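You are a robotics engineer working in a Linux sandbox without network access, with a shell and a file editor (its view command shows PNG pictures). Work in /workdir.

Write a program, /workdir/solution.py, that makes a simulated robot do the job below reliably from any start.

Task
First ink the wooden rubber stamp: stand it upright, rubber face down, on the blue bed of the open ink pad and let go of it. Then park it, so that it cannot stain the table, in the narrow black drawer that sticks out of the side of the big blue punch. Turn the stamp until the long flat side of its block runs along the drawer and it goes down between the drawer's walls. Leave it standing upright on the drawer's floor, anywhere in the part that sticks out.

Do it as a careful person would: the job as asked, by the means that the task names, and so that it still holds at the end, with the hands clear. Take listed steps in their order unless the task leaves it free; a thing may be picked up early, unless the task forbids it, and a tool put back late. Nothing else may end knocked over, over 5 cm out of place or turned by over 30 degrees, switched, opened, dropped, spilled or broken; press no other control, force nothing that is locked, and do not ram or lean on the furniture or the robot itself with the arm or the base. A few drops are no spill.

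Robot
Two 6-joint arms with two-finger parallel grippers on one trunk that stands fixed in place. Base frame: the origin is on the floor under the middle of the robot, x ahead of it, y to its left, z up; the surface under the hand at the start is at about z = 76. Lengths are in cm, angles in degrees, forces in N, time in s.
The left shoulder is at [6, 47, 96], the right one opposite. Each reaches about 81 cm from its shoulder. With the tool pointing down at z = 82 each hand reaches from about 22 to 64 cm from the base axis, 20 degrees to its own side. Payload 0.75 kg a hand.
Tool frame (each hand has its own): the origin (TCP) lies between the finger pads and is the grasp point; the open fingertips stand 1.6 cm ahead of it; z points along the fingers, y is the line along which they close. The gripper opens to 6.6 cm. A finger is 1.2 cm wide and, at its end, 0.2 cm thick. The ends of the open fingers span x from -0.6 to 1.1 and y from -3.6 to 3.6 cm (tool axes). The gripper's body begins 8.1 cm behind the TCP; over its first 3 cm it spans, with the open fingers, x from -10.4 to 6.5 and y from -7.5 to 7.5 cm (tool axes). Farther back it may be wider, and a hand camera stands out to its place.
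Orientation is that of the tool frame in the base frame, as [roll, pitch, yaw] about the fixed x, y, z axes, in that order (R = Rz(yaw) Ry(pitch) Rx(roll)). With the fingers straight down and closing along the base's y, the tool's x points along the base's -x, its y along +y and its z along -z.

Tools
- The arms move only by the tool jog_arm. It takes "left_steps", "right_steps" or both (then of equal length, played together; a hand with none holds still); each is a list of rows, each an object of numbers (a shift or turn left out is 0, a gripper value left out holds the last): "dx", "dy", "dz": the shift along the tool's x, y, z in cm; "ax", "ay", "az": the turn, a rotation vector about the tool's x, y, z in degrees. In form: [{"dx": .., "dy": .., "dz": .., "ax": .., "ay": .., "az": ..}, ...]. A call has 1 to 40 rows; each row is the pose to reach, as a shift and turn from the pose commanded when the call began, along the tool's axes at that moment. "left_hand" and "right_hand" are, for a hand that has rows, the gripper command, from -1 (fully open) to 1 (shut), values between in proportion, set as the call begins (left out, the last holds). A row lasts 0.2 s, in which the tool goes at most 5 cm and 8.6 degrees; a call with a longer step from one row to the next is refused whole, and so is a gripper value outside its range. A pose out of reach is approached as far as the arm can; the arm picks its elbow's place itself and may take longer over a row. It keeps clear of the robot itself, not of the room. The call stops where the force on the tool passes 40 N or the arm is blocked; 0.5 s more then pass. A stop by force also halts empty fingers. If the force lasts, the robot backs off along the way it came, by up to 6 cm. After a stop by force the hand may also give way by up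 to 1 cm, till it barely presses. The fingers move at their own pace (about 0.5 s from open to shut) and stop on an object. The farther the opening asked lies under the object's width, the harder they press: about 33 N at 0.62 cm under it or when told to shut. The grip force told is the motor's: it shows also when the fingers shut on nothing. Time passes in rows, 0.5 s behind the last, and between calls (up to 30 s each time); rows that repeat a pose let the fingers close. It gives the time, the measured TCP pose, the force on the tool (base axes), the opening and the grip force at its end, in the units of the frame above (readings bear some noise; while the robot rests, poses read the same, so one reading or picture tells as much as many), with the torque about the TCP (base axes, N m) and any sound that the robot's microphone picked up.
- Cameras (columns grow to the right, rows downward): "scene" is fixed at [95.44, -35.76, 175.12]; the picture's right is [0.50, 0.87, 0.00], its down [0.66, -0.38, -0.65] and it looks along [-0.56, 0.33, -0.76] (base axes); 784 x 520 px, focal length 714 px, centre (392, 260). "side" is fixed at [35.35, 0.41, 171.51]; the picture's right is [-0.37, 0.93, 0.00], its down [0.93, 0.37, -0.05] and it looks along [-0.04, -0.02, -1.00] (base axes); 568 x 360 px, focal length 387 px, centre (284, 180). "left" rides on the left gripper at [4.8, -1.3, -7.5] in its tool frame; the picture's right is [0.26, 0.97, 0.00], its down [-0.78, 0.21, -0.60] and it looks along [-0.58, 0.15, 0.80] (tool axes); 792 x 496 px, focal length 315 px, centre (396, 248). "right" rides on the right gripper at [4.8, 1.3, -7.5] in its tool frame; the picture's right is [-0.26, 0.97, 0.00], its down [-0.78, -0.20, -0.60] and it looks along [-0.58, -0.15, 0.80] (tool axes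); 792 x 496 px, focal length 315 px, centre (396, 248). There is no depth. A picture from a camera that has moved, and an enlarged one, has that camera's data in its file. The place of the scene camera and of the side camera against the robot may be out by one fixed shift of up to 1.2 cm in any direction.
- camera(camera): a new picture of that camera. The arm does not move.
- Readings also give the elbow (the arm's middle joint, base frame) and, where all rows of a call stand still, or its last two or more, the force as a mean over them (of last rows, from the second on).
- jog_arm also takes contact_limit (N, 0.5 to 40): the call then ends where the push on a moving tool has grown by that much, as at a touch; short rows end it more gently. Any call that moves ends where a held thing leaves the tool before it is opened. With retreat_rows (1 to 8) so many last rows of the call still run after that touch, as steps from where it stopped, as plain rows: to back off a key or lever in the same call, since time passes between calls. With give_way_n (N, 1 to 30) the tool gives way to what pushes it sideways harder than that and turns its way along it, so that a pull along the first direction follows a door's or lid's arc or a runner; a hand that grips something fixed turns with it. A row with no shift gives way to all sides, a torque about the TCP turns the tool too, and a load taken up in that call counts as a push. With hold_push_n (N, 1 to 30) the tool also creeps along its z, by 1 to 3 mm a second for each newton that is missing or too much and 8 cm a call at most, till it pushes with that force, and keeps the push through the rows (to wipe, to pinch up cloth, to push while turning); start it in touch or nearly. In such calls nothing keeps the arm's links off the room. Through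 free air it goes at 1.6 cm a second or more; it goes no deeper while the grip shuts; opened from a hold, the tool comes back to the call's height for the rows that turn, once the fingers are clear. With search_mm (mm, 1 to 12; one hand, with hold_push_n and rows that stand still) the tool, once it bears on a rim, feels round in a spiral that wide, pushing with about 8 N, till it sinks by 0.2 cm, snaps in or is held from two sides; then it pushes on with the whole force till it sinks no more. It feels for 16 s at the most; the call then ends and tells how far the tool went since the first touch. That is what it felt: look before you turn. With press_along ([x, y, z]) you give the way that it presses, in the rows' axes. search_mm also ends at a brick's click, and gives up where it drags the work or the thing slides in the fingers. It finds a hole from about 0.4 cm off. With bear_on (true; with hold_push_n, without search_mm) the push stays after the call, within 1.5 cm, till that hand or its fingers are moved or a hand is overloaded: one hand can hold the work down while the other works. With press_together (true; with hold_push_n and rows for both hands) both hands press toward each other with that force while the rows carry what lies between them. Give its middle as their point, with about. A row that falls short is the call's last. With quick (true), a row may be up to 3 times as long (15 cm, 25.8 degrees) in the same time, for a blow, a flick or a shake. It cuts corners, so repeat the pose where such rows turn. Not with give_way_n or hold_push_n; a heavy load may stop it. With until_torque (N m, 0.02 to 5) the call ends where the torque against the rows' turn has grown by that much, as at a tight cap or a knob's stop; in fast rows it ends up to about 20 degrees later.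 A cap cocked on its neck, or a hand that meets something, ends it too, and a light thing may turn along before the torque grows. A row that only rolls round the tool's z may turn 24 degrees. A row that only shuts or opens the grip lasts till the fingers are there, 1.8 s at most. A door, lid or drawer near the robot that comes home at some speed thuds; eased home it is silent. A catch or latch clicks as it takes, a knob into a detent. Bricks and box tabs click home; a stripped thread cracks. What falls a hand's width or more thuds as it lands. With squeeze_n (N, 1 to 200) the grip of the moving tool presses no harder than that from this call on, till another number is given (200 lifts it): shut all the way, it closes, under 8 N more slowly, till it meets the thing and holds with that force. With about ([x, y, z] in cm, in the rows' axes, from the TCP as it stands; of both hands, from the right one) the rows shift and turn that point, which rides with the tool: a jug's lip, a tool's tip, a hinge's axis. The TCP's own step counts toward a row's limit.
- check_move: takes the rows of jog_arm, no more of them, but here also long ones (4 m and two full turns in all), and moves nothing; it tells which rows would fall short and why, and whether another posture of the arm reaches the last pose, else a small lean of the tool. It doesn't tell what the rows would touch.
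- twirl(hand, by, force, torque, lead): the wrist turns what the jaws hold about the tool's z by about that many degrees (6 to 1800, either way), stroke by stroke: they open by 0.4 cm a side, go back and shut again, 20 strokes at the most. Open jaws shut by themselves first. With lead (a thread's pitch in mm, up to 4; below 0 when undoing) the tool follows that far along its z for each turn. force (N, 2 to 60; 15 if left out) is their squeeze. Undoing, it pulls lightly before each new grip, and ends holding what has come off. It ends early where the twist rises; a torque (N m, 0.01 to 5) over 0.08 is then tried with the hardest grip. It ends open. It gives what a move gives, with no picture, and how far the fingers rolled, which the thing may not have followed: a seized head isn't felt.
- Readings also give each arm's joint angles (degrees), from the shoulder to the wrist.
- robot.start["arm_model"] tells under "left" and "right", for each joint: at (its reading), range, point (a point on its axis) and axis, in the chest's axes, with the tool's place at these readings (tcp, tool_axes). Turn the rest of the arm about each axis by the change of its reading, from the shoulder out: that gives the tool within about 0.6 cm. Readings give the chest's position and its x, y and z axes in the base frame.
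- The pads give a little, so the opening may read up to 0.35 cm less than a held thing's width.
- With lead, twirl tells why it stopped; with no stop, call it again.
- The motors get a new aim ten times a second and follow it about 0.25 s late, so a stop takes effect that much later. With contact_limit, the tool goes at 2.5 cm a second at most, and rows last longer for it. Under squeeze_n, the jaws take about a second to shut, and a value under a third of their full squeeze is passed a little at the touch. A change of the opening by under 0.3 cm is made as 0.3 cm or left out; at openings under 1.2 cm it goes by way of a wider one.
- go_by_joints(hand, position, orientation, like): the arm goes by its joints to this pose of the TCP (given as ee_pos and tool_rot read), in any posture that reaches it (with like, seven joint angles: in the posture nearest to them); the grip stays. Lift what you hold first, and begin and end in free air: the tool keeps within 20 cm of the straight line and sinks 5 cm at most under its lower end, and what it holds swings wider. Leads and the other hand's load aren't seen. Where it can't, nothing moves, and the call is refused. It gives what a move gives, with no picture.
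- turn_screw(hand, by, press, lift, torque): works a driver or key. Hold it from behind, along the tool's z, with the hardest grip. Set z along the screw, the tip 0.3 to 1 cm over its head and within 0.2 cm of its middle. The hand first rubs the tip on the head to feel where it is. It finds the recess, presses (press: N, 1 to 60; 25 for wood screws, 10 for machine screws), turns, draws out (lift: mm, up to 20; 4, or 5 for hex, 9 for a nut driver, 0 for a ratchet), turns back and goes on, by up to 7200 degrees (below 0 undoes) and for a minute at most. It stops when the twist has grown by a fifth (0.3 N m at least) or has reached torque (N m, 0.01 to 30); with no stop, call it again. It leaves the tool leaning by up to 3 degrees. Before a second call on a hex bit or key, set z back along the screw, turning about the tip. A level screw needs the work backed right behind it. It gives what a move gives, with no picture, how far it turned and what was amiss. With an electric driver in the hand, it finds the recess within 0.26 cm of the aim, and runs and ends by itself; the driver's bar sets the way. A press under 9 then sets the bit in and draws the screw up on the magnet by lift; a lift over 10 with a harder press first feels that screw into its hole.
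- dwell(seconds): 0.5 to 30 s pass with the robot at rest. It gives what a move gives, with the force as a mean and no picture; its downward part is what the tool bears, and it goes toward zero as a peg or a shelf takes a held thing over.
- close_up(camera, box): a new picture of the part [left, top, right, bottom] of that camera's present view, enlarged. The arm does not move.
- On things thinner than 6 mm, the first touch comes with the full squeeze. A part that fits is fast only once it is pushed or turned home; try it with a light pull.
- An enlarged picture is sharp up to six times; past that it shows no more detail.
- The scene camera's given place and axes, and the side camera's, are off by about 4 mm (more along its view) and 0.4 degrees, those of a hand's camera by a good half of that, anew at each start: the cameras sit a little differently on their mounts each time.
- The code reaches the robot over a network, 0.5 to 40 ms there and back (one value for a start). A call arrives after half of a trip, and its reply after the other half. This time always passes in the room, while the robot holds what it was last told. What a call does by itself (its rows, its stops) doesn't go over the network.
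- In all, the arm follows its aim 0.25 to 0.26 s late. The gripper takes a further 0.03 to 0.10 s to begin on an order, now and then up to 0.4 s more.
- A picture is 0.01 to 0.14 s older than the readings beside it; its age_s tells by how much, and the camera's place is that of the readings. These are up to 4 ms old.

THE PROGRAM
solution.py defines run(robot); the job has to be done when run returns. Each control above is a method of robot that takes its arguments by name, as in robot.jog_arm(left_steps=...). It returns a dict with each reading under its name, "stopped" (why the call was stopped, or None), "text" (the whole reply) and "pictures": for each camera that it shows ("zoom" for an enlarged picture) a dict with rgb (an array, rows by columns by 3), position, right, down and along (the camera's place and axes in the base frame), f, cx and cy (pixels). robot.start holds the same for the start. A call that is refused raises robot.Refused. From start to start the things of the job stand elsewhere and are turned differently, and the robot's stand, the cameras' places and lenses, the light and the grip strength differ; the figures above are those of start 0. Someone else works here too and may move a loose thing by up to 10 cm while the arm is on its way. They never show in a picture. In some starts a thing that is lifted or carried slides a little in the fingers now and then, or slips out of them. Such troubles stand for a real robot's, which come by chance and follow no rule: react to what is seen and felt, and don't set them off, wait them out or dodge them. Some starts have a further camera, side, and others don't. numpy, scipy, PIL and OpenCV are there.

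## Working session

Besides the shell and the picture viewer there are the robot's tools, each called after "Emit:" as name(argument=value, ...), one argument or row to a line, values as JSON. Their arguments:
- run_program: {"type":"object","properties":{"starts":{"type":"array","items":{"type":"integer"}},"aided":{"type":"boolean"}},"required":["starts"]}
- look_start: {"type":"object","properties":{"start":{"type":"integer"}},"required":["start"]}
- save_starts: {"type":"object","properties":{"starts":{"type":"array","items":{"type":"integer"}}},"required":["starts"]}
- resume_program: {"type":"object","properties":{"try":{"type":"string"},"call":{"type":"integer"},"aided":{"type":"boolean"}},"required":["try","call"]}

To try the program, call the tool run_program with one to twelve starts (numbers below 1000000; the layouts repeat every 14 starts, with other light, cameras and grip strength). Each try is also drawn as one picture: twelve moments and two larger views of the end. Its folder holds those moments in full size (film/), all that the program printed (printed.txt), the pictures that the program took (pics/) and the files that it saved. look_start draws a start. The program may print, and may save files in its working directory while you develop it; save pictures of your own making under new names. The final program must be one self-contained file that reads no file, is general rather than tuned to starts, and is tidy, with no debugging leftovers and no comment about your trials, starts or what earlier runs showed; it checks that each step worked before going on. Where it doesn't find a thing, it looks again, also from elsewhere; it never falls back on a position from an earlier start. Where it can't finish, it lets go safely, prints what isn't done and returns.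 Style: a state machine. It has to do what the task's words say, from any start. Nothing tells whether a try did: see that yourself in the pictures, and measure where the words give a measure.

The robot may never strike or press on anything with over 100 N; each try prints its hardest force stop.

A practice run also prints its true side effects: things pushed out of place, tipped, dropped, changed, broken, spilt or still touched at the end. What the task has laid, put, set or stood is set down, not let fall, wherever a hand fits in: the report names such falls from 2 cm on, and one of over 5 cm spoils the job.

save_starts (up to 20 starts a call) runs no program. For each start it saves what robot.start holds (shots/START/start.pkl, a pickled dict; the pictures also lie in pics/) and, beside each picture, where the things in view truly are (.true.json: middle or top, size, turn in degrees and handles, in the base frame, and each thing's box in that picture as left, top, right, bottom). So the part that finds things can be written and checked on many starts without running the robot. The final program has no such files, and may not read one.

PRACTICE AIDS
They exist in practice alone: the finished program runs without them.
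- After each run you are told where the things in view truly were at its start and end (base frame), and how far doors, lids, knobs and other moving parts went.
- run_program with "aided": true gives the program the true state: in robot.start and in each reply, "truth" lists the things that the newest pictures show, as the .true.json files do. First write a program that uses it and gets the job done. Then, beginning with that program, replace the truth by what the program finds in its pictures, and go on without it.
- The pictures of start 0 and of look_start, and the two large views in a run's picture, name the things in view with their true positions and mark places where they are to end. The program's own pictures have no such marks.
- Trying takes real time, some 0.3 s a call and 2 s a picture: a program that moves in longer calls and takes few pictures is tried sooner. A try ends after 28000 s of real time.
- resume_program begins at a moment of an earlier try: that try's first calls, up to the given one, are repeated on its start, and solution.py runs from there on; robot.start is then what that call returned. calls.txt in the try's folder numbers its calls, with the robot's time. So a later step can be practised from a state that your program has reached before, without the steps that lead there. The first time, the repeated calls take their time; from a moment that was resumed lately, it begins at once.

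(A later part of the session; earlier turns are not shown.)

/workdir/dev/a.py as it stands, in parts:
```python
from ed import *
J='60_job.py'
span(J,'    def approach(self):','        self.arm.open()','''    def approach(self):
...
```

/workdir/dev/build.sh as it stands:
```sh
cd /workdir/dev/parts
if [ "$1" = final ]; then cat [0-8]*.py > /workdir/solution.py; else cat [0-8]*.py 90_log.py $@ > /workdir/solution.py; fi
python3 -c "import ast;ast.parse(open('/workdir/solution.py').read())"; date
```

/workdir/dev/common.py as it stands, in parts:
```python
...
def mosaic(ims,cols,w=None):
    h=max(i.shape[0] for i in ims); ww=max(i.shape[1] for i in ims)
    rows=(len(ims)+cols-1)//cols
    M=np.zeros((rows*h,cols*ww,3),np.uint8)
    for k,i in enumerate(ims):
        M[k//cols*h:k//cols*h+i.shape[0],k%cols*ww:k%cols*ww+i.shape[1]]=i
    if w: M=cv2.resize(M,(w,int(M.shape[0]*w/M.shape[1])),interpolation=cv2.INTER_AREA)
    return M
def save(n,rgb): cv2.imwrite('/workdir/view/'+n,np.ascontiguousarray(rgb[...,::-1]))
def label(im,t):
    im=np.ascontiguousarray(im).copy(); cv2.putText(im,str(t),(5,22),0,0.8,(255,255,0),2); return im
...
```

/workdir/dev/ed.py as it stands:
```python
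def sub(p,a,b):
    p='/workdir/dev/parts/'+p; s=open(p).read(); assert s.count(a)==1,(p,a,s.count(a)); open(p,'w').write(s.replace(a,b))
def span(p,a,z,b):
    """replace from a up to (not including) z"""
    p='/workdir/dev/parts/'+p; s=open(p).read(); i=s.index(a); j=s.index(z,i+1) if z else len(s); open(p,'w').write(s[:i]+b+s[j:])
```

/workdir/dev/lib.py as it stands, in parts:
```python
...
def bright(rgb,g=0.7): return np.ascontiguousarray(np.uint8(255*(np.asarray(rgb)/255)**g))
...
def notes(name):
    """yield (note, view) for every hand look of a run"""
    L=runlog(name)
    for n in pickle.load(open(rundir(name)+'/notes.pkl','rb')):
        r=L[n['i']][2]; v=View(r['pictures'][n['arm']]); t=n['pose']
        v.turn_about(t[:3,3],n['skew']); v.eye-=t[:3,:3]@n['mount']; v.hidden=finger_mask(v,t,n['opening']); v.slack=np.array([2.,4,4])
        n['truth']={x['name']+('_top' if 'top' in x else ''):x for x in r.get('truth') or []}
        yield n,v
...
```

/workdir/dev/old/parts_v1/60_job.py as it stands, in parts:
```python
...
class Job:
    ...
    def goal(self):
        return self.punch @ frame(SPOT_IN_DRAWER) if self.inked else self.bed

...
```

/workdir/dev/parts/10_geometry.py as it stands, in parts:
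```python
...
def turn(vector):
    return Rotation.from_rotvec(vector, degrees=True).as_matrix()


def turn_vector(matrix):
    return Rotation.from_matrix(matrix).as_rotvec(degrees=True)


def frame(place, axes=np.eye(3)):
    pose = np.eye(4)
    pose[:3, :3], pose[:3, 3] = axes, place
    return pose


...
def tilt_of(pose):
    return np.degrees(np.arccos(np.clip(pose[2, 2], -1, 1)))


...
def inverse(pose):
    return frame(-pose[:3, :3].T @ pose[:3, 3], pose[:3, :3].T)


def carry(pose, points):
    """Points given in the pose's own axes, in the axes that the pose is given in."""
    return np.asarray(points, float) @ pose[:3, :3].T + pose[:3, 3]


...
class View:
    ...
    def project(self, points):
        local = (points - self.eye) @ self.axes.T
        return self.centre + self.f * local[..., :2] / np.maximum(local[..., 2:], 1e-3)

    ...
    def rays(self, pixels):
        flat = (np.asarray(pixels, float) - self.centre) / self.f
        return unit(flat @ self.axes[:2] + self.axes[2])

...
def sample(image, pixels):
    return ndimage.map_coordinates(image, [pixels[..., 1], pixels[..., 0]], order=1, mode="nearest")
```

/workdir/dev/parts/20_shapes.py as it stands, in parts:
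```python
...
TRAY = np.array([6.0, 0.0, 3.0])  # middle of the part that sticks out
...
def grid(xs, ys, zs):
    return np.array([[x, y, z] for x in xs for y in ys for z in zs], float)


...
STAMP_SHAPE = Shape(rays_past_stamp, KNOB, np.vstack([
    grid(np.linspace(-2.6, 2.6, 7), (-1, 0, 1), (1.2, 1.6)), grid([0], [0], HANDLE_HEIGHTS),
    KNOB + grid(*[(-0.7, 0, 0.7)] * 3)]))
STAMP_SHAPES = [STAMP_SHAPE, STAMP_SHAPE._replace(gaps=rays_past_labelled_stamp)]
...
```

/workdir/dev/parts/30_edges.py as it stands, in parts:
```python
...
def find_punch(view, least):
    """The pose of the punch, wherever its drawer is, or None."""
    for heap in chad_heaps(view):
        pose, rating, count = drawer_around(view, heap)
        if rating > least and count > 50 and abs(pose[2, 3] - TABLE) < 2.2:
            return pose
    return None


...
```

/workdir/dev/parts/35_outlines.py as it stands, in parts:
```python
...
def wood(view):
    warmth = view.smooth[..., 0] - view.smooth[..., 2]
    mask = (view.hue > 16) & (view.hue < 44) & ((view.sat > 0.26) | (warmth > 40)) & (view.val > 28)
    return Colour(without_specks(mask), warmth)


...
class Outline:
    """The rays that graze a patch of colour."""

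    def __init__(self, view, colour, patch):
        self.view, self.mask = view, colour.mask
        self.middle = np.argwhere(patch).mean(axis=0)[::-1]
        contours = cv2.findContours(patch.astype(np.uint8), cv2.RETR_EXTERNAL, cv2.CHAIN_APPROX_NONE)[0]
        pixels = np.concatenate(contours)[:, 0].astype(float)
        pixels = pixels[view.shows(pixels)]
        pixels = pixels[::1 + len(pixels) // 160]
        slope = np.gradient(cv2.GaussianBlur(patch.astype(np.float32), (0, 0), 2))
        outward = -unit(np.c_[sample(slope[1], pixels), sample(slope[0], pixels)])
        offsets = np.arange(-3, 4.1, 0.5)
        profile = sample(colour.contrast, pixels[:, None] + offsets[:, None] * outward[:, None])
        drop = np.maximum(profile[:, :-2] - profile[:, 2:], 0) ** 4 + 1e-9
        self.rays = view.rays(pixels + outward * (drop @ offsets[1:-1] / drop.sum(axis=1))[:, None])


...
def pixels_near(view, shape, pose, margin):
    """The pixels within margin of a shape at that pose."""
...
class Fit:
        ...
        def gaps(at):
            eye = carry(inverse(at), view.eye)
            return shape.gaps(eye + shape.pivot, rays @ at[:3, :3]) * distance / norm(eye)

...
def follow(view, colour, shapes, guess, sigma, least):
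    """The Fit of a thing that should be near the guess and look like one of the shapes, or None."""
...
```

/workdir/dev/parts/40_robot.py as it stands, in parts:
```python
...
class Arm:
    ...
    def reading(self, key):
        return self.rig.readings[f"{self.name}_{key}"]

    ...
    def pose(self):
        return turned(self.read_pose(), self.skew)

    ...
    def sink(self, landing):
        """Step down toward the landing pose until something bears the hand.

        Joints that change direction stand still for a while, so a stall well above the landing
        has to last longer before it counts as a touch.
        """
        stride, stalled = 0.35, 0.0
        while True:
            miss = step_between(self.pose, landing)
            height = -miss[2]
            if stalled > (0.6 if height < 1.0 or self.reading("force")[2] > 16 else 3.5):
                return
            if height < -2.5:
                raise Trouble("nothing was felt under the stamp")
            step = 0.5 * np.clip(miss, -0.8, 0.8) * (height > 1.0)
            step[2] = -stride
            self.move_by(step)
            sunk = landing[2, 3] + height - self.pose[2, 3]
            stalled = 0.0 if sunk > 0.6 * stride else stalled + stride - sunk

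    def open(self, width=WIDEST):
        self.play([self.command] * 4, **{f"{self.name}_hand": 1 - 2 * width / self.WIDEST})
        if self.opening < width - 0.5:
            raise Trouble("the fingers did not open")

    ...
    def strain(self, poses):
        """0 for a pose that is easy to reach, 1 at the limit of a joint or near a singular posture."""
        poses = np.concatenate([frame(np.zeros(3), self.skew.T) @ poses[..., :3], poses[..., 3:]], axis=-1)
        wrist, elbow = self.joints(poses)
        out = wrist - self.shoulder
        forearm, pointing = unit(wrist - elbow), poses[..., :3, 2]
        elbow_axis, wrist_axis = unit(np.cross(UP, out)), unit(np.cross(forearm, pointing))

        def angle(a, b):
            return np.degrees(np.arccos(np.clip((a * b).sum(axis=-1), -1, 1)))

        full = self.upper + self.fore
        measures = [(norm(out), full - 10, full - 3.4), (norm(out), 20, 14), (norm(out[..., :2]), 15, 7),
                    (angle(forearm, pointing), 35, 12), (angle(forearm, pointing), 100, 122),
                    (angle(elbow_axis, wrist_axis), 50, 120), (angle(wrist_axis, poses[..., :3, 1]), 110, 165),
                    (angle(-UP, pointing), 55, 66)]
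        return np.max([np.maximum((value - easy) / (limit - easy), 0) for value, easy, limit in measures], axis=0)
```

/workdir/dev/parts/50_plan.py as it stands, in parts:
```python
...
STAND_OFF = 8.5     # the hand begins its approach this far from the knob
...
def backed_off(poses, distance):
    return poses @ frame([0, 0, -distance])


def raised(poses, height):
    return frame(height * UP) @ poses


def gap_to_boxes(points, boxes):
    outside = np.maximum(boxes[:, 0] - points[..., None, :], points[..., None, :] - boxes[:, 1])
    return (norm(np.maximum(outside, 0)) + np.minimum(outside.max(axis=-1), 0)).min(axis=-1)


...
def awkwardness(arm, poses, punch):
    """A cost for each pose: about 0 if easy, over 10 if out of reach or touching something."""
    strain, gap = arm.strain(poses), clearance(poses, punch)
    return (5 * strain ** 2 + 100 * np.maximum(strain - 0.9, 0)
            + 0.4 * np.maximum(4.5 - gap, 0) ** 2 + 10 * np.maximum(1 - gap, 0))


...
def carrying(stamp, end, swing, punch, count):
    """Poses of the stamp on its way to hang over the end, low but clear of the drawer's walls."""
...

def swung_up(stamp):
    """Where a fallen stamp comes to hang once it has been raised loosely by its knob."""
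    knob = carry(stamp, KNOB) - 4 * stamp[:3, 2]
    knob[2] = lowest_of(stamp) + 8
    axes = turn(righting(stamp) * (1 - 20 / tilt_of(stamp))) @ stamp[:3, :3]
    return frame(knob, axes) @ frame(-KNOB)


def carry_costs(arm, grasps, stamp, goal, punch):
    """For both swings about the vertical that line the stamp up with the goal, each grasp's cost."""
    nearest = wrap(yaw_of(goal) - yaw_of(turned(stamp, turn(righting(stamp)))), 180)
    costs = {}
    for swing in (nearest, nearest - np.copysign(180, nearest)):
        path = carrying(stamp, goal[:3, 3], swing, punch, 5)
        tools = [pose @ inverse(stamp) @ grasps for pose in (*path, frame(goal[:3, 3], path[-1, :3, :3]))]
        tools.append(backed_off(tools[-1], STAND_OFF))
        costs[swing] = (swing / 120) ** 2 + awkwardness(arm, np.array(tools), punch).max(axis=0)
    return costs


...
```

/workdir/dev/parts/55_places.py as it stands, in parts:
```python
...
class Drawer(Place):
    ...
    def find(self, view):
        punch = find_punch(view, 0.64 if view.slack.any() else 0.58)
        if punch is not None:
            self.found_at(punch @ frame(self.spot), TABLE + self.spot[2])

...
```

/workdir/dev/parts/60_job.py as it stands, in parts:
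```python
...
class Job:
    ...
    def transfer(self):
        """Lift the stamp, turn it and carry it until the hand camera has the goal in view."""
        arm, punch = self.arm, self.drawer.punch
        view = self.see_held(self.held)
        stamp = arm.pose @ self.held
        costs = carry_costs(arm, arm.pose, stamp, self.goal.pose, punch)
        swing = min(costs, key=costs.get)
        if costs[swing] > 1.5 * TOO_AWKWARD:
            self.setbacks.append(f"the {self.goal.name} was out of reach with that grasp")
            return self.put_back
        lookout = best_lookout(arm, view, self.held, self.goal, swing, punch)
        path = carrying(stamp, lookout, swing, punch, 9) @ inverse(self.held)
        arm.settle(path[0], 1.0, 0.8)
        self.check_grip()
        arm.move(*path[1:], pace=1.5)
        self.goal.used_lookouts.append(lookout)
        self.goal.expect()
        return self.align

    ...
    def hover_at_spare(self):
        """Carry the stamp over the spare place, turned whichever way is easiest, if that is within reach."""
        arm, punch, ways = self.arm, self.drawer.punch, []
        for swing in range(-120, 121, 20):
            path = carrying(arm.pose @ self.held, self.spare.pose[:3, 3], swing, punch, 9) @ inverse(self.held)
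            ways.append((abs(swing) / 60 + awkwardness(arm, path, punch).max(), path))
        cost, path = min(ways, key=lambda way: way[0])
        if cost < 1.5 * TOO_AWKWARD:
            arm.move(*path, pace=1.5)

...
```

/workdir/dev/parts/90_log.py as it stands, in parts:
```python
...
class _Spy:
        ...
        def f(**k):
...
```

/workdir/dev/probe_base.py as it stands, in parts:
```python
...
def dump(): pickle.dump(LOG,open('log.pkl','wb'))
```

View /workdir/view/b.png

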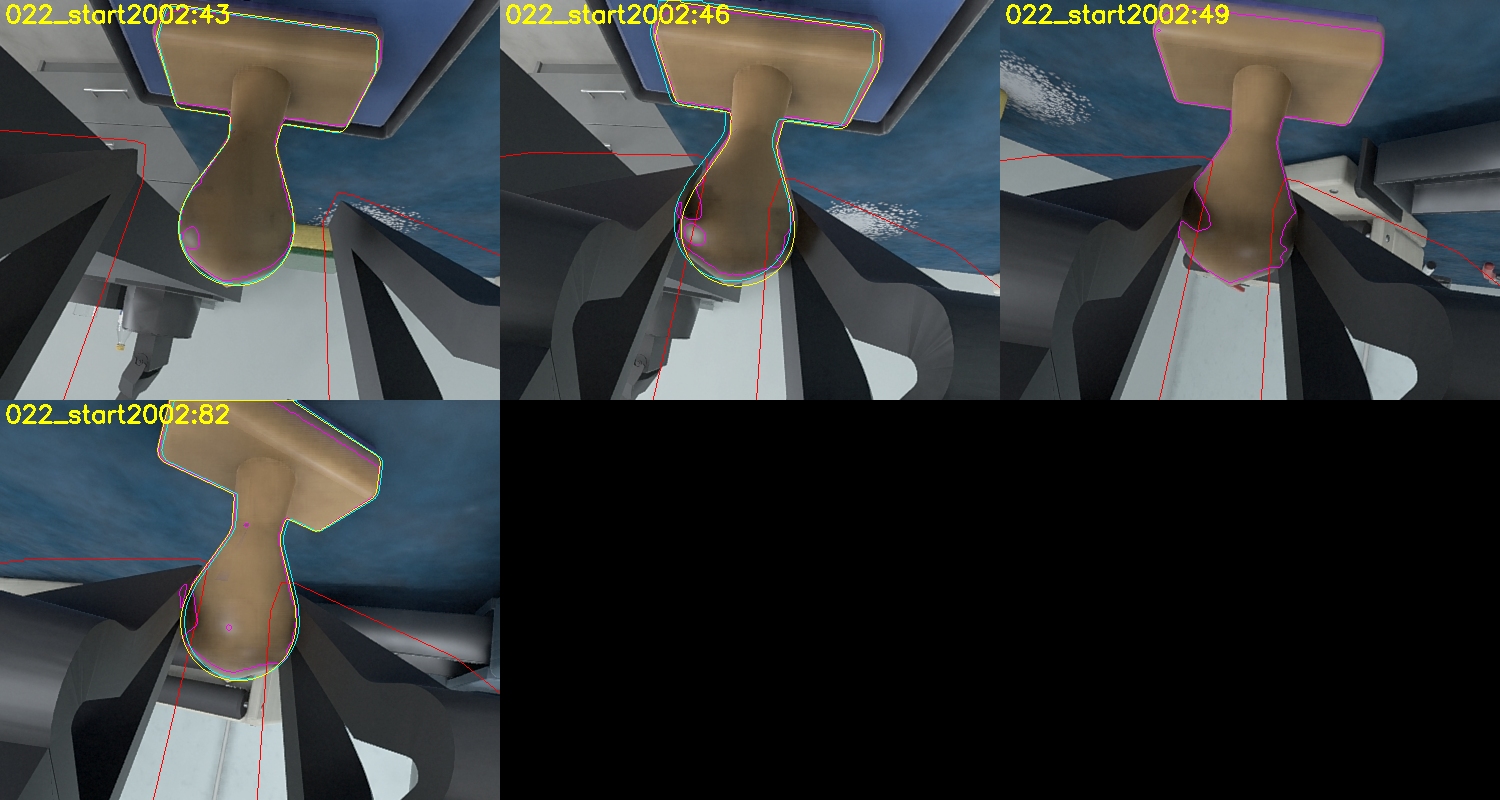

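```bash
cd /workdir/dev && cat > t_tilt.py <<'EOF'
from lib import *
import sys
from multiprocessing import Pool
def one(name):
    out=[]; prev=None
    for n,v in notes(name):
        t=n['truth'].get('rubber stamp')
        if n['state']==['grasp'] and t and t.get('tilt',0)<=2 and tilt_of(n['stamp'])<1:
            fs=[follow(v,wood(v),[s],n['stamp'],[.5,.5,.5,10,10,10],-9) for s in STAMP_SHAPES]
            b=max(fs,key=lambda f:f.rating)
            sw=[turn_vector(n['pose'][:3,:3].T@f.pose[:3,:3]@n['stamp'][:3,:3].T@n['pose'][:3,:3])[1] for f in fs]
            out.append((tilt_of(b.pose),f"{name}#{n['i']} lean {180-tilt_of(n['pose']):.0f} "+' '.join(f'{s:+.1f}/{f.rating:.2f}' for s,f in zip(sw,fs))))
    return out
names=[os.path.basename(d) for a in sys.argv[1:] for d in sorted(glob.glob(f'/workdir/runs/{a}*'))]
R=sorted(sum(Pool(2).map(one,names,1),[]),reverse=True); print(len(R),np.percentile([r[0] for r in R],[50,90,100]))
for r in R[:12]: print('%.1f'%r[0],r[1])
EOF
export OMP_NUM_THREADS=1 OPENBLAS_NUM_THREADS=1; time timeout 520 python3 t_tilt.py 012 019 020 021 022
```

```text
59 [ 0.7   2.3  11.83]
11.8 020_start42#43 lean 41 +11.6/0.77 +16.0/0.46
5.6 022_start2002#45 lean 40 +5.5/0.78 +9.7/0.41
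3.5 021_start45#17 lean 21 -0.8/0.87 -2.3/0.98
3.4 022_start2005#16 lean 20 -1.1/0.83 -2.1/0.96
3.0 019_start34#63 lean 21 -2.8/0.85 -2.8/0.85
2.3 022_start2008#44 lean 21 -2.2/0.90 -2.2/0.90
2.3 019_start37#46 lean 42 -2.2/0.61 -2.2/0.88
2.2 020_start42#12 lean 15 -2.3/0.64 -2.2/0.93
2.1 020_start37#73 lean 45 -1.7/0.58 -2.1/0.89
2.1 022_start2004#16 lean 15 -0.4/0.70 -1.2/0.97
2.1 022_start2002#13 lean 15 -1.8/0.66 -1.9/0.96
2.0 019_start35#12 lean 15 -2.4/0.61 -2.0/0.93
real	0m29.874s
user	0m42.984s
sys	0m4.907s
```

```bash
cd /workdir/dev && cat > v9.py <<'EOF'
from lib import *
import sys
ims=[]
for a in sys.argv[1:]:
    run,i=a.split(':')
    for n,v in notes(run):
        if n['i']==int(i):
          for sg in ([.5,.5,.5,.3,.3,10],[.5,.5,.5,10,10,10]):
            f=follow(v,wood(v),STAMP_SHAPES[:1],n['stamp'],sg,-9)
            near=pixels_near(v,STAMP_SHAPE,n['stamp'],2); o=Outline(v,wood(v),wood(v).mask&near)
            g=STAMP_SHAPE.gaps(carry(inverse(f.pose),v.eye),o.rays@f.pose[:3,:3]); px=v.project(v.eye+o.rays)
            im=cv2.resize(bright(v.rgb)[:310,270:570],None,fx=2.3,fy=2.3,interpolation=cv2.INTER_CUBIC)
            for p,e in list(zip(px,g))[::3]:
                q=tuple(((p-[270,0]+.5)*2.3).astype(int).tolist()); cv2.circle(im,q,1,(255,0,255),-1); cv2.putText(im,'%d'%round(e*100),q,0,0.42,(255,255,0) if e>0 else (0,255,255),1)
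            ims.append(label(im,'t%.1f %.2f'%(tilt_of(f.pose),f.rating)))
save('b.png',mosaic(ims,2))
EOF
python3 v9.py 020_start42:43
```

```text
(no output)
```

View /workdir/view/b.png

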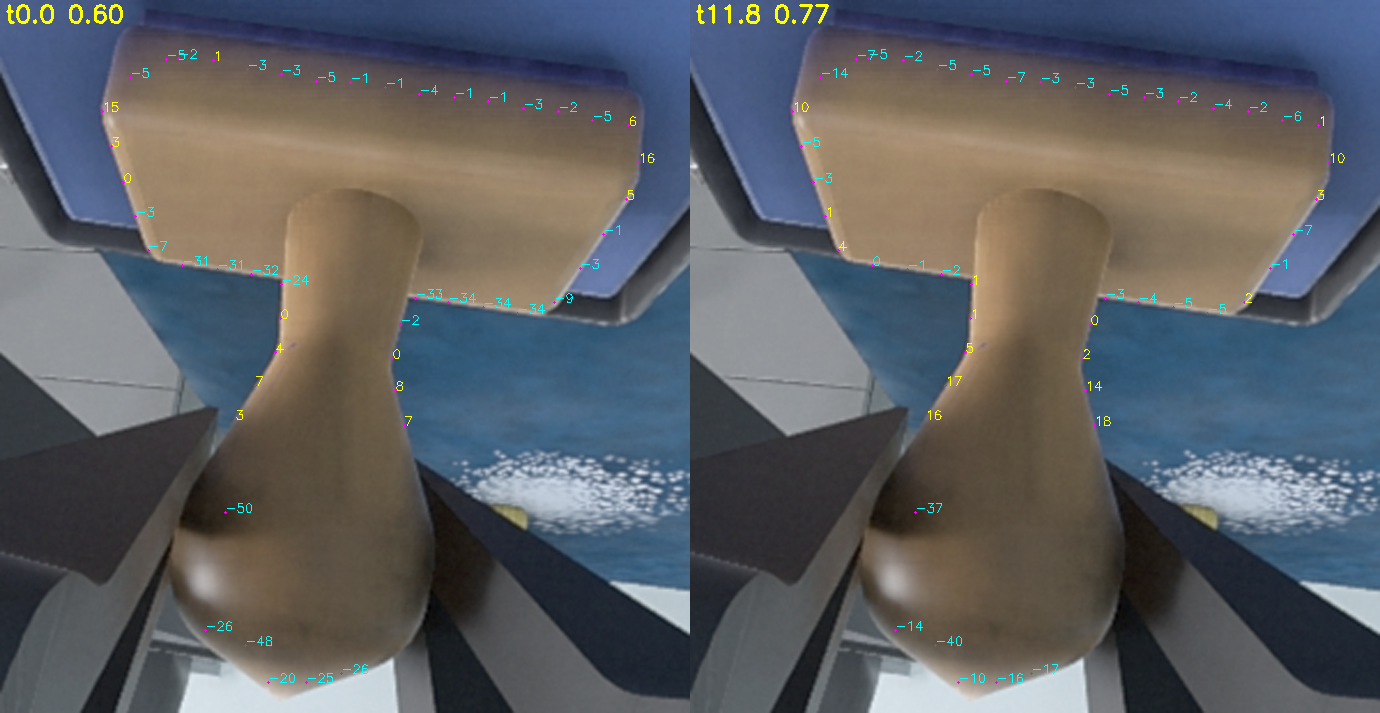

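```bash
cd /workdir/dev && python3 cl.py 020_start42 012_start14 015_start28 | cut -c1-330; for d in ../runs/01[2-9]_* ../runs/02*; do awk '/^LOWER/{f=1} f&&/camera/{print; f=0}' $d/log.txt | sed -n 's/.*true \[[^]]*\] [^ ]* \([0-9.]*\).*/\1/p'; done | sort -n | uniq -c | tr '\n' ';'
```

```text
== 020_start42
     35 0;     29 1;     20 2;      8 3;      4 4;      4 5;Traceback (most recent call last):
  File "/workdir/dev/cl.py", line 25, in <module>
    r,_,n=a.partition(':'); print('==',r); show(r,int(n or 30))
                                           ~~~~^^^^^^^^^^^^^^^^
  File "/workdir/dev/cl.py", line 18, in show
    if 'TROUBLE' in l: out[-1]+=' !!'+l[18:85]
                       ~~~^^^^
IndexError: list index out of range
awk: fatal: cannot open file `../runs/018_start33/log.txt' for reading: No such file or directory
```

```bash
cd /workdir/dev && grep -E '^[A-Z]|camera|held' ../runs/020_start42/log.txt | sed -n '/#43 /,$p' | cut -c1-72 | head -40 | paste - - ; for d in ../runs/019_* ../runs/02*; do awk '/^LOWER/{f=1} f&&/camera/{print; f=0}' $d/log.txt | sed -n 's/.*true \[[^]]*\] [^ ]* \([0-9.]*\).*/\1/p'; done | sort -n | uniq -c | tr '\n' ';'; cat fitshape.py
```

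```text
   #43 camera left true [28.8, 0.2, 81.3] -9.0 0 pad [28.5, 0.0, 77.4] -	   held [-0.59  0.13  0.17] axis [-0.81  0.05 -0.58] open 2.64
TRANSFER	   #44 camera left true [28.8, 0.2, 81.3] -9.0 0 pad [28.5, 0.0, 77.4] -
   held [-0.65  0.14  0.21] axis [-0.83  0.05 -0.56] open 2.64	RECOVER
TRANSFER	   #48 camera left true [39.0, 4.6, 84.1] 49.0 6 pad [28.5, 0.0, 77.4] -
   held [-0.28  0.2  -0.12] axis [-0.78  0.04 -0.62] open 2.64	PUT_BACK
SURVEY	RECOVER
SURVEY	   #73 camera scene true [39.2, 4.4, 79.9] 49.0 0 pad [28.5, 0.0, 77.4] 
   #87 camera side true [39.2, 4.4, 79.9] 49.0 0 pad [28.5, 0.0, 77.4] -	CHOOSE
APPROACH	CLOSE_IN
   #90 camera left true [39.2, 4.4, 79.9] 49.0 0 pad [28.5, 0.0, 77.4] -	   #92 camera left true [39.2, 4.4, 79.9] 49.0 0 pad [28.5, 0.0, 77.4] -
   #94 camera left true [39.2, 4.4, 79.9] 49.0 0 pad [28.5, 0.0, 77.4] -	GRASP
   #96 camera left true [39.1, 4.3, 79.9] 49.0 0 pad [28.5, 0.0, 77.4] -	   held [ 0.42 -0.02 -0.34] axis [-0.42  0.01 -0.91] open 2.7
TRANSFER	   #97 camera left true [39.1, 4.3, 79.9] 49.0 0 pad [28.5, 0.0, 77.4] -
   held [ 0.42 -0.03 -0.35] axis [-0.42  0.01 -0.91] open 2.7	ALIGN
   #100 camera left true [51.1, 6.9, 87.2] 91.0 2 pad [28.5, 0.0, 77.4] 	   held [ 0.37  0.08 -0.26] axis [-0.43  0.01 -0.9 ] open 2.7
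   #102 camera left true [54.4, 6.6, 85.3] 91.0 1 pad [28.5, 0.0, 77.4] 	   held [ 0.41  0.1  -0.22] axis [-0.43  0.01 -0.9 ] open 2.7
LOWER	   #116 camera left true [54.3, 6.8, 81.8] 90.0 1 pad [28.5, 0.0, 77.4] 
   held [ 0.43  0.08 -0.35] axis [-0.42  0.   -0.91] open 2.7	RELEASE
CHECK	   #119 camera left true [54.3, 6.8, 81.7] 89.0 0 pad [28.5, 0.0, 77.4] 
WITHDRAW	   #121 camera scene true [54.3, 6.8, 81.7] 89.0 0 pad [28.5, 0.0, 77.4]
     17 0;     13 1;     12 2;      3 4;      2 5;from common import *
exec(open('parts/10_geometry.py').read())
from scipy.optimize import least_squares
np.set_printoptions(precision=2,suppress=True,linewidth=200)
def outline(view,mask,feat,n=300):
    c=max(cv2.findContours(mask.astype(np.uint8),cv2.RETR_EXTERNAL,cv2.CHAIN_APPROX_NONE)[0],key=cv2.contourArea)[:,0].astype(float)
    c=c[::max(1,len(c)//n)]; c=c[view.holds(c,4)]
    m=cv2.GaussianBlur(mask.astype(np.float32),(0,0),2); gy,gx=np.gradient(m)
    nr=-unit(np.stack([sample(gx,c),sample(gy,c)],-1))
    t=np.arange(-2,4.01,0.25); pr=sample(feat,c[:,None]+t[:,None]*nr[:,None])
    g=np.maximum(pr[:,:-4]-pr[:,4:],0)**4+1e-9
    return c+nr*((g*t[2:-2]).sum(1)/g.sum(1))[:,None]
def boxgap(o,d,c,h,r):
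    e1=unit(np.cross(d,[0.3,0.5,0.1])); e2=np.cross(d,e1); a=np.arange(8)*np.pi/8
    N=np.concatenate([unit(np.cross(d[:,None],np.eye(3))),e1[:,None]*np.cos(a)[:,None]+e2[:,None]*np.sin(a)[:,None]],1)
    return (np.abs(N@(c-o))-np.abs(N)@(h-r)).max(1)-r
runs=['002_start0']+['003_start%d'%s for s in (2,3,4,6,8,12)]
Zs=np.array([2.0,2.8,3.5,4.0,4.5,5.0,5.5,6.0])
data=[];pads=[]
for r in runs:
    L=runlog(r); d,T=load(r.split('start')[1])
    for i in ((1,) if r[2]=='2' else (1,4)):
        v=View(L[i][1]['pictures']['zoom']); m=(v.hue>17)&(v.hue<44)&(v.sat>0.25)&(v.val>30)
        px=outline(v,m,v.smooth[...,0]-v.smooth[...,2]); t=T['rubber stamp']
        data.append((v,px,level(np.array(t['centre'])-3.9*UP,t['yaw'])))
        v=View(L[i+1][1]['pictures']['zoom']); m=(v.hue>215)&(v.hue<235)&(v.sat>0.42)&(v.val>60)
        m=cv2.morphologyEx(m.astype(np.uint8),cv2.MORPH_OPEN,np.ones((5,5)))
        px=outline(v,m,v.smooth[...,2]-v.smooth[...,1]); t=T['ink pad_top']
        pads.append((v,px,level(np.array(t['top']),t['yaw'])))
def gap(v,px,P,s):
    I=inverse(P); o=carry(I,v.eye); d=v.rays(px)@P[:3,:3]
    zz=np.linspace(2,s[0],26); rr=np.interp(zz,np.r_[Zs,s[0]],np.r_[s[1:9],7.8-s[0]])
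    g=(norm(np.cross(zz[:,None]*UP-o,d[:,None]))-rr).min(1)
    return np.minimum(g,boxgap(o,d,s[9]*UP,s[10:13],s[13]))

def res(x):
    out=[]
    for (v,px,P),(v2,px2,P2),c in zip(data,pads,x[18:].reshape(-1,6)):
        P=nudged(P,np.r_[c[:3],0,0,c[3]]); out+=[gap(v,px,P,x[:14])*90/v.depth(P[:3,3]),c[:4]*0.02,c[4:]*0.1]
        P=nudged(P2,np.r_[c[:3]+[c[4],c[5],0],0,0,c[3]]); o=carry(inverse(P),v2.eye); d=v2.rays(px2)@P[:3,:3]
        out+=[boxgap(o,d,-x[16]*UP,x[14:17],x[17])*90/v.depth(P[:3,3])]
    out+=[np.full(300,x[10]-3.1)*0.3,np.diff(x[1:9],2)*0.1,np.repeat(x[18:].reshape(-1,6).mean(0)[:3],30)*0.02]
    return np.concatenate(out)
x=np.r_[6.3,.8,.7,.6,.7,.9,1.2,1.35,1.45,1.0,3.1,1.6,.7,.3,5,3.1,.2,.15,np.zeros(6*len(data))]
f=lambda y:res(np.r_[x[:18],y]); x[18:]=least_squares(f,x[18:],loss='cauchy',f_scale=0.3,max_nfev=12).x
s=least_squares(res,x,loss='cauchy',f_scale=0.03,max_nfev=20); print(s.x[:18],np.percentile(np.abs(s.fun),[50,80,95])); print(s.x[18:].reshape(-1,6).T)
```

```bash
cd /workdir/dev && python3 - <<'EOF'
from ed import *
sub('35_outlines.py',"""        drop = np.maximum(profile[:, :-2] - profile[:, 2:], 0) ** 4 + 1e-9
        self.rays = view.rays(pixels + outward * (drop @ offsets[1:-1] / drop.sum(axis=1))[:, None])
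""","""        drop = np.maximum(profile[:, :-2] - profile[:, 2:], 0.01)
        pixels += outward * (drop ** 4 @ offsets[1:-1] / (drop ** 4).sum(axis=1))[:, None]
        self.rays = view.rays(pixels[drop.max(axis=1) > 3])
""")
sub('35_outlines.py','"""The rays that graze a patch of colour."""','"""The rays that graze a patch of colour where it ends sharply, rather than fading in glare or shade."""')
EOF
cat > fitprof.py <<'EOF'
from lib import *
from scipy.optimize import least_squares
import sys
data=[]
for a in ('012','020','022'):
  for d in sorted(glob.glob(f'/workdir/runs/{a}*')):
    name=os.path.basename(d); last=None
    for n,v in notes(name):
        t=n['truth'].get('rubber stamp')
        if n['state']==['close_in']: last=v
        if n['state']==['grasp'] and t and t.get('tilt',0)<=1 and tilt_of(n['stamp'])<1:
            v=last; fs=[follow(v,wood(v),[s],n['stamp'],[.5,.5,.5,3,3,10],-9) for s in STAMP_SHAPES]; k=int(fs[1].rating>fs[0].rating)
            o=Outline(v,wood(v),wood(v).mask&pixels_near(v,STAMP_SHAPE,fs[k].pose,.6))
            data.append((v.eye,o.rays,fs[k].pose,k,180-tilt_of(n['pose'])))
pickle.dump(data,open('/tmp/prof.pkl','wb')); print(len(data),sorted(round(d[-1]) for d in data))
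EOF
export OMP_NUM_THREADS=1 OPENBLAS_NUM_THREADS=1; timeout 250 python3 t_tilt.py 012 019 020 021 022;  timeout 250 python3 fitprof.py
```

```text
59 [0.67 2.22 4.25]
4.3 020_start42#43 lean 41 +4.1/0.93 +4.1/0.93
3.8 022_start2005#16 lean 20 -1.1/0.85 -2.4/0.98
3.5 021_start45#17 lean 21 -0.8/0.89 -2.3/1.00
3.0 019_start34#63 lean 21 -2.8/0.84 -2.8/0.84
2.3 022_start2008#44 lean 21 -2.2/0.90 -2.2/0.90
2.3 019_start37#46 lean 42 -2.2/0.65 -2.2/0.94
2.2 020_start42#12 lean 15 -2.2/0.66 -2.2/0.95
2.2 022_start2002#45 lean 40 +2.2/0.96 +2.2/0.95
2.1 020_start37#73 lean 45 -1.7/0.62 -2.1/0.94
2.0 019_start37#14 lean 15 -1.6/0.71 -1.6/0.99
2.0 019_start35#12 lean 15 -2.4/0.61 -2.0/0.93
2.0 022_start2002#13 lean 15 -1.8/0.68 -2.0/0.98
31 [1, 15, 15, 15, 15, 15, 20, 21, 25, 25, 25, 25, 25, 26, 30, 31, 31, 35, 35, 35, 35, 36, 40, 40, 41, 41, 41, 45, 45, 46, 46]
```

```bash
cd /workdir/dev && python3 - <<'EOF'
from ed import *
sub('40_robot.py',"(angle(forearm, pointing), 35, 12)","(angle(forearm, pointing), 40, 14)")
sub('40_robot.py',"""            if stalled > (0.6 if height < 1.0 or self.reading("force")[2] > 16 else 3.5):
""","""            if stalled > (0.6 if self.reading("force")[2] > 16 else np.interp(height, [0.2, 1.4], [0.6, 3.5])):
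""")
sub('50_plan.py',"""def gap_to_boxes(""","""def steepened(poses, angle):
    \"\"\"The hand leaning less, and raised by as much as that makes the stamp's edge dip.\"\"\"
    return raised(poses @ frame(np.zeros(3), turn([0, angle, 0])), 0.035 * angle)


def gap_to_boxes(""")
sub('50_plan.py',"""def swung_up(""","""def eased(arm, path, punch):
    \"\"\"The tool's path, steepened midway if the wrist would otherwise straighten and lock.\"\"\"
    bulge = np.sin(np.linspace(0, np.pi, len(path)))
    ways = {angle: np.array(list(map(steepened, path, angle * bulge))) for angle in (0, 10, 20, 30)}
    return ways[min(ways, key=lambda angle: angle / 4 + awkwardness(arm, ways[angle], punch).sum())]


def swung_up(""")
sub('50_plan.py',"""        path = carrying(stamp, goal[:3, 3], swing, punch, 5)
        tools = [pose @ inverse(stamp) @ grasps for pose in (*path, frame(goal[:3, 3], path[-1, :3, :3]))]
        tools.append(backed_off(tools[-1], STAND_OFF))
        costs[swing] = (swing / 120) ** 2 + awkwardness(arm, np.array(tools), punch).max(axis=0)
""","""        path = carrying(stamp, goal[:3, 3], swing, punch, 6)
        lifted, *midway, hovering, landed = (pose @ inverse(stamp) @ grasps
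                                             for pose in (*path, frame(goal[:3, 3], path[-1, :3, :3])))
        ends = awkwardness(arm, np.array([lifted, hovering, landed, backed_off(landed, STAND_OFF)]), punch)
        between = np.minimum(*(angle / 4 + awkwardness(arm, steepened(np.array(midway), angle), punch)
                               for angle in (0, 20)))
        costs[swing] = (swing / 120) ** 2 + np.concatenate([ends, between]).max(axis=0)
""")
sub('60_job.py',"path = carrying(stamp, lookout, swing, punch, 9) @ inverse(self.held)","path = eased(arm, carrying(stamp, lookout, swing, punch, 9) @ inverse(self.held), punch)")
sub('60_job.py',"""            path = carrying(arm.pose @ self.held, self.spare.pose[:3, 3], swing, punch, 9) @ inverse(self.held)
            ways.append((abs(swing) / 60 + awkwardness(arm, path, punch).max(), path))
""","""            path = carrying(arm.pose @ self.held, self.spare.pose[:3, 3], swing, punch, 9)
            path = eased(arm, path @ inverse(self.held), punch)
            ways.append((abs(swing) / 60 + awkwardness(arm, path[2:], punch).max(), path))
""")
sub('55_places.py',"0.64 if view.slack.any() else 0.58","0.62 if view.slack.any() else 0.58")
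sub('30_edges.py',"""        if rating > least and count > 50""","""        brightness = np.median(sample(view.val, view.project(carry(pose, TRAY + grid(range(-5, 6), (-2, 0, 2), [0])))))
        rating -= np.interp(brightness, [80, 120], [0, 0.12])
        if rating > least and count > 50""")
sub('30_edges.py','"""The pose of the punch, wherever its drawer is, or None."""','"""The pose of the punch, wherever its black drawer is, or None."""')
EOF
export OMP_NUM_THREADS=1 OPENBLAS_NUM_THREADS=1; timeout 550 python3 t_plan.py
```

```text
 0 || | l   7.0 l 40 s  81 | r   0.5 l 15 s  81 || | l   6.3 l 40 s  99 | r  15.7 l 60 s -81 iiiiiidiiiiiiiiiiiiiiiiiiX 35
 1 || | l   2.5 l 35 s -38 | r   0.9 l 30 s -38 || | l   5.8 l 35 s  38 | r  87.5 l 60 s  38 iiiiiiiitiiiiiiiiiiidii 25
 2 || | l  20.2 l 60 s -46 | r   0.1 l 15 s -46 || | l  20.7 l 35 s  46 | r   5.1 l 45 s  46 iiiiiiiiXiiiiiiiiiiidii 30
 3 || | l   7.4 l 45 s  -1 | r   0.3 l 20 s  -1 || | l   5.5 l 40 s   1 | r  12.5 l 60 s   1 iiiidiXiiiiiiiiiiiiititiii 28
 4 || | l   2.8 l 35 s -74 | r   0.7 l 25 s -74 || | l   6.5 l 20 s  74 | r  70.2 l 60 s-106 iiiidiiiiiiiididiiiiiiiiii 28
 5 || | l   4.8 l 45 s  19 | r   7.5 l 50 s  19 || | l   5.6 l 40 s -19 | r 117.0 l 60 s -19 titiiitiittiiiiiiiiiti 25
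 6 || | l 592.9 l 60 s -78 | r   1.9 l  0 s 102 || | l 528.9 l 60 s  78 | r   1.7 l 20 s  78 iiiiiiiddiidididi 20
 7 || | l   3.4 l 35 s -93 | r   0.5 l 15 s  87 || | l   5.1 l 30 s  93 | r  57.4 l 60 s -87 iiiiidiiiididiiitiiiiidi 27
 8 || | l   2.7 l 35 s -60 | r   3.9 l 40 s -60 || | l   5.5 l 25 s  60 | r  94.2 l 60 s  60 ttiitiiiiiitiiiiii 21
 9 || | l   6.6 l 45 s -39 | r   0.1 l 15 s -39 || | l   7.6 l 45 s  39 | r  12.1 l 60 s  39 iiiiiiiiiiiiiiiiiiiiiiiX 27
10 || | l  10.3 l 50 s  18 | r   5.0 l 45 s  18 || | l   8.3 l 50 s -18 | r  52.8 l 60 s -18 iidiiitdtitttiiititiiii 25
11 || | l   6.8 l 40 s -62 | r   0.3 l 15 s -62 || | l   8.2 l 30 s  62 | r  16.0 l 60 s  62 iiiiiiiiiiiiiiiiitiiiidi 26
12 || | l   7.0 l 40 s  86 | r   0.6 l 20 s  86 || | l   6.5 l 35 s  94 | r  21.1 l 60 s -86 iiiiiiiiiiiiiiiiiiiidiiiid 26
13 || | l   2.7 l 35 s -23 | r   1.5 l 30 s -23 || | l   4.0 l 35 s  23 | r  57.6 l 60 s  23 idiiiiiiiiidiiiiiiitiidtii 28
```

```bash
cd /workdir/dev && sh build.sh; cat t_find.py t_again.py
```

```text
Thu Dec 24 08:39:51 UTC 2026
from lib import *
import sys,time
from multiprocessing import Pool
def one(s):
    d,T=load(s); out=[]
    for c in ('scene','side'):
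        v=View(d['pictures'][c]); t=time.time()
        f=find_stamp(v,0.3); b=find_bed(v,0.2)
        st=T['rubber stamp']; pd=T['ink pad_top']
        out.append((s,c,'stamp',None if f is None else (norm(f.pose[:2,3]-st['centre'][:2]),abs(wrap(yaw_of(f.pose)-st['yaw'],180)),tilt_of(f.pose),f.share,f.cover,f.shown,f.rating)))
        out.append((s,c,'bed',None if b is None else (norm(b.pose[:2,3]-pd['top'][:2]),abs(wrap(yaw_of(b.pose)-pd['yaw'],180)),0,b.share,b.cover,b.shown,b.rating)))
    return out
R=sum(Pool(2).map(one,starts()),[])
for k in('stamp','bed'):
    A=np.array([r[3] for r in R if r[2]==k and r[3]]); print(k,len(A),np.percentile(A,[0,5,50,95,100],axis=0))
for r in R:
    if r[3] is None or r[3][0]>2.5 or r[3][1]>8 or r[3][2]>5 or r[3][-1]<0.7: print(r[:3],None if r[3] is None else np.array(r[3]))
from lib import *
from multiprocessing import Pool
import sys
def work(run):
    out=[]
    for n,v in notes(run):
        if n['i']<110 and n['state'] and n['state'][-1] in ('close_in','check'):
            a=find_stamp(v,.3,lowest_of(n['stamp'])); b=find_stamp_again(v,n['stamp'])
            d=None if not(a and b) else (norm(carry(a.pose,KNOB)-carry(b.pose,KNOB)),tilt_of(inverse(a.pose)@b.pose))
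            out.append((run,n['i'],is_upright(n['stamp']),a and a.rating,b and b.rating,d))
    return out
runs=[os.path.basename(r) for p in sys.argv[1:] for r in sorted(glob.glob(f'/workdir/runs/{p}*'))]
R=sum(Pool(2).map(work,runs,1),[])
for r in R:
    if r[5] is None or r[5][0]>.25 or r[5][1]>2.5 or r[4]<.68: print(r[0],r[1],r[2],*[None if x is None else np.round(x,2) for x in r[3:]])
print(len(R),np.mean([r[4] for r in R if r[2] and r[4]]))
```

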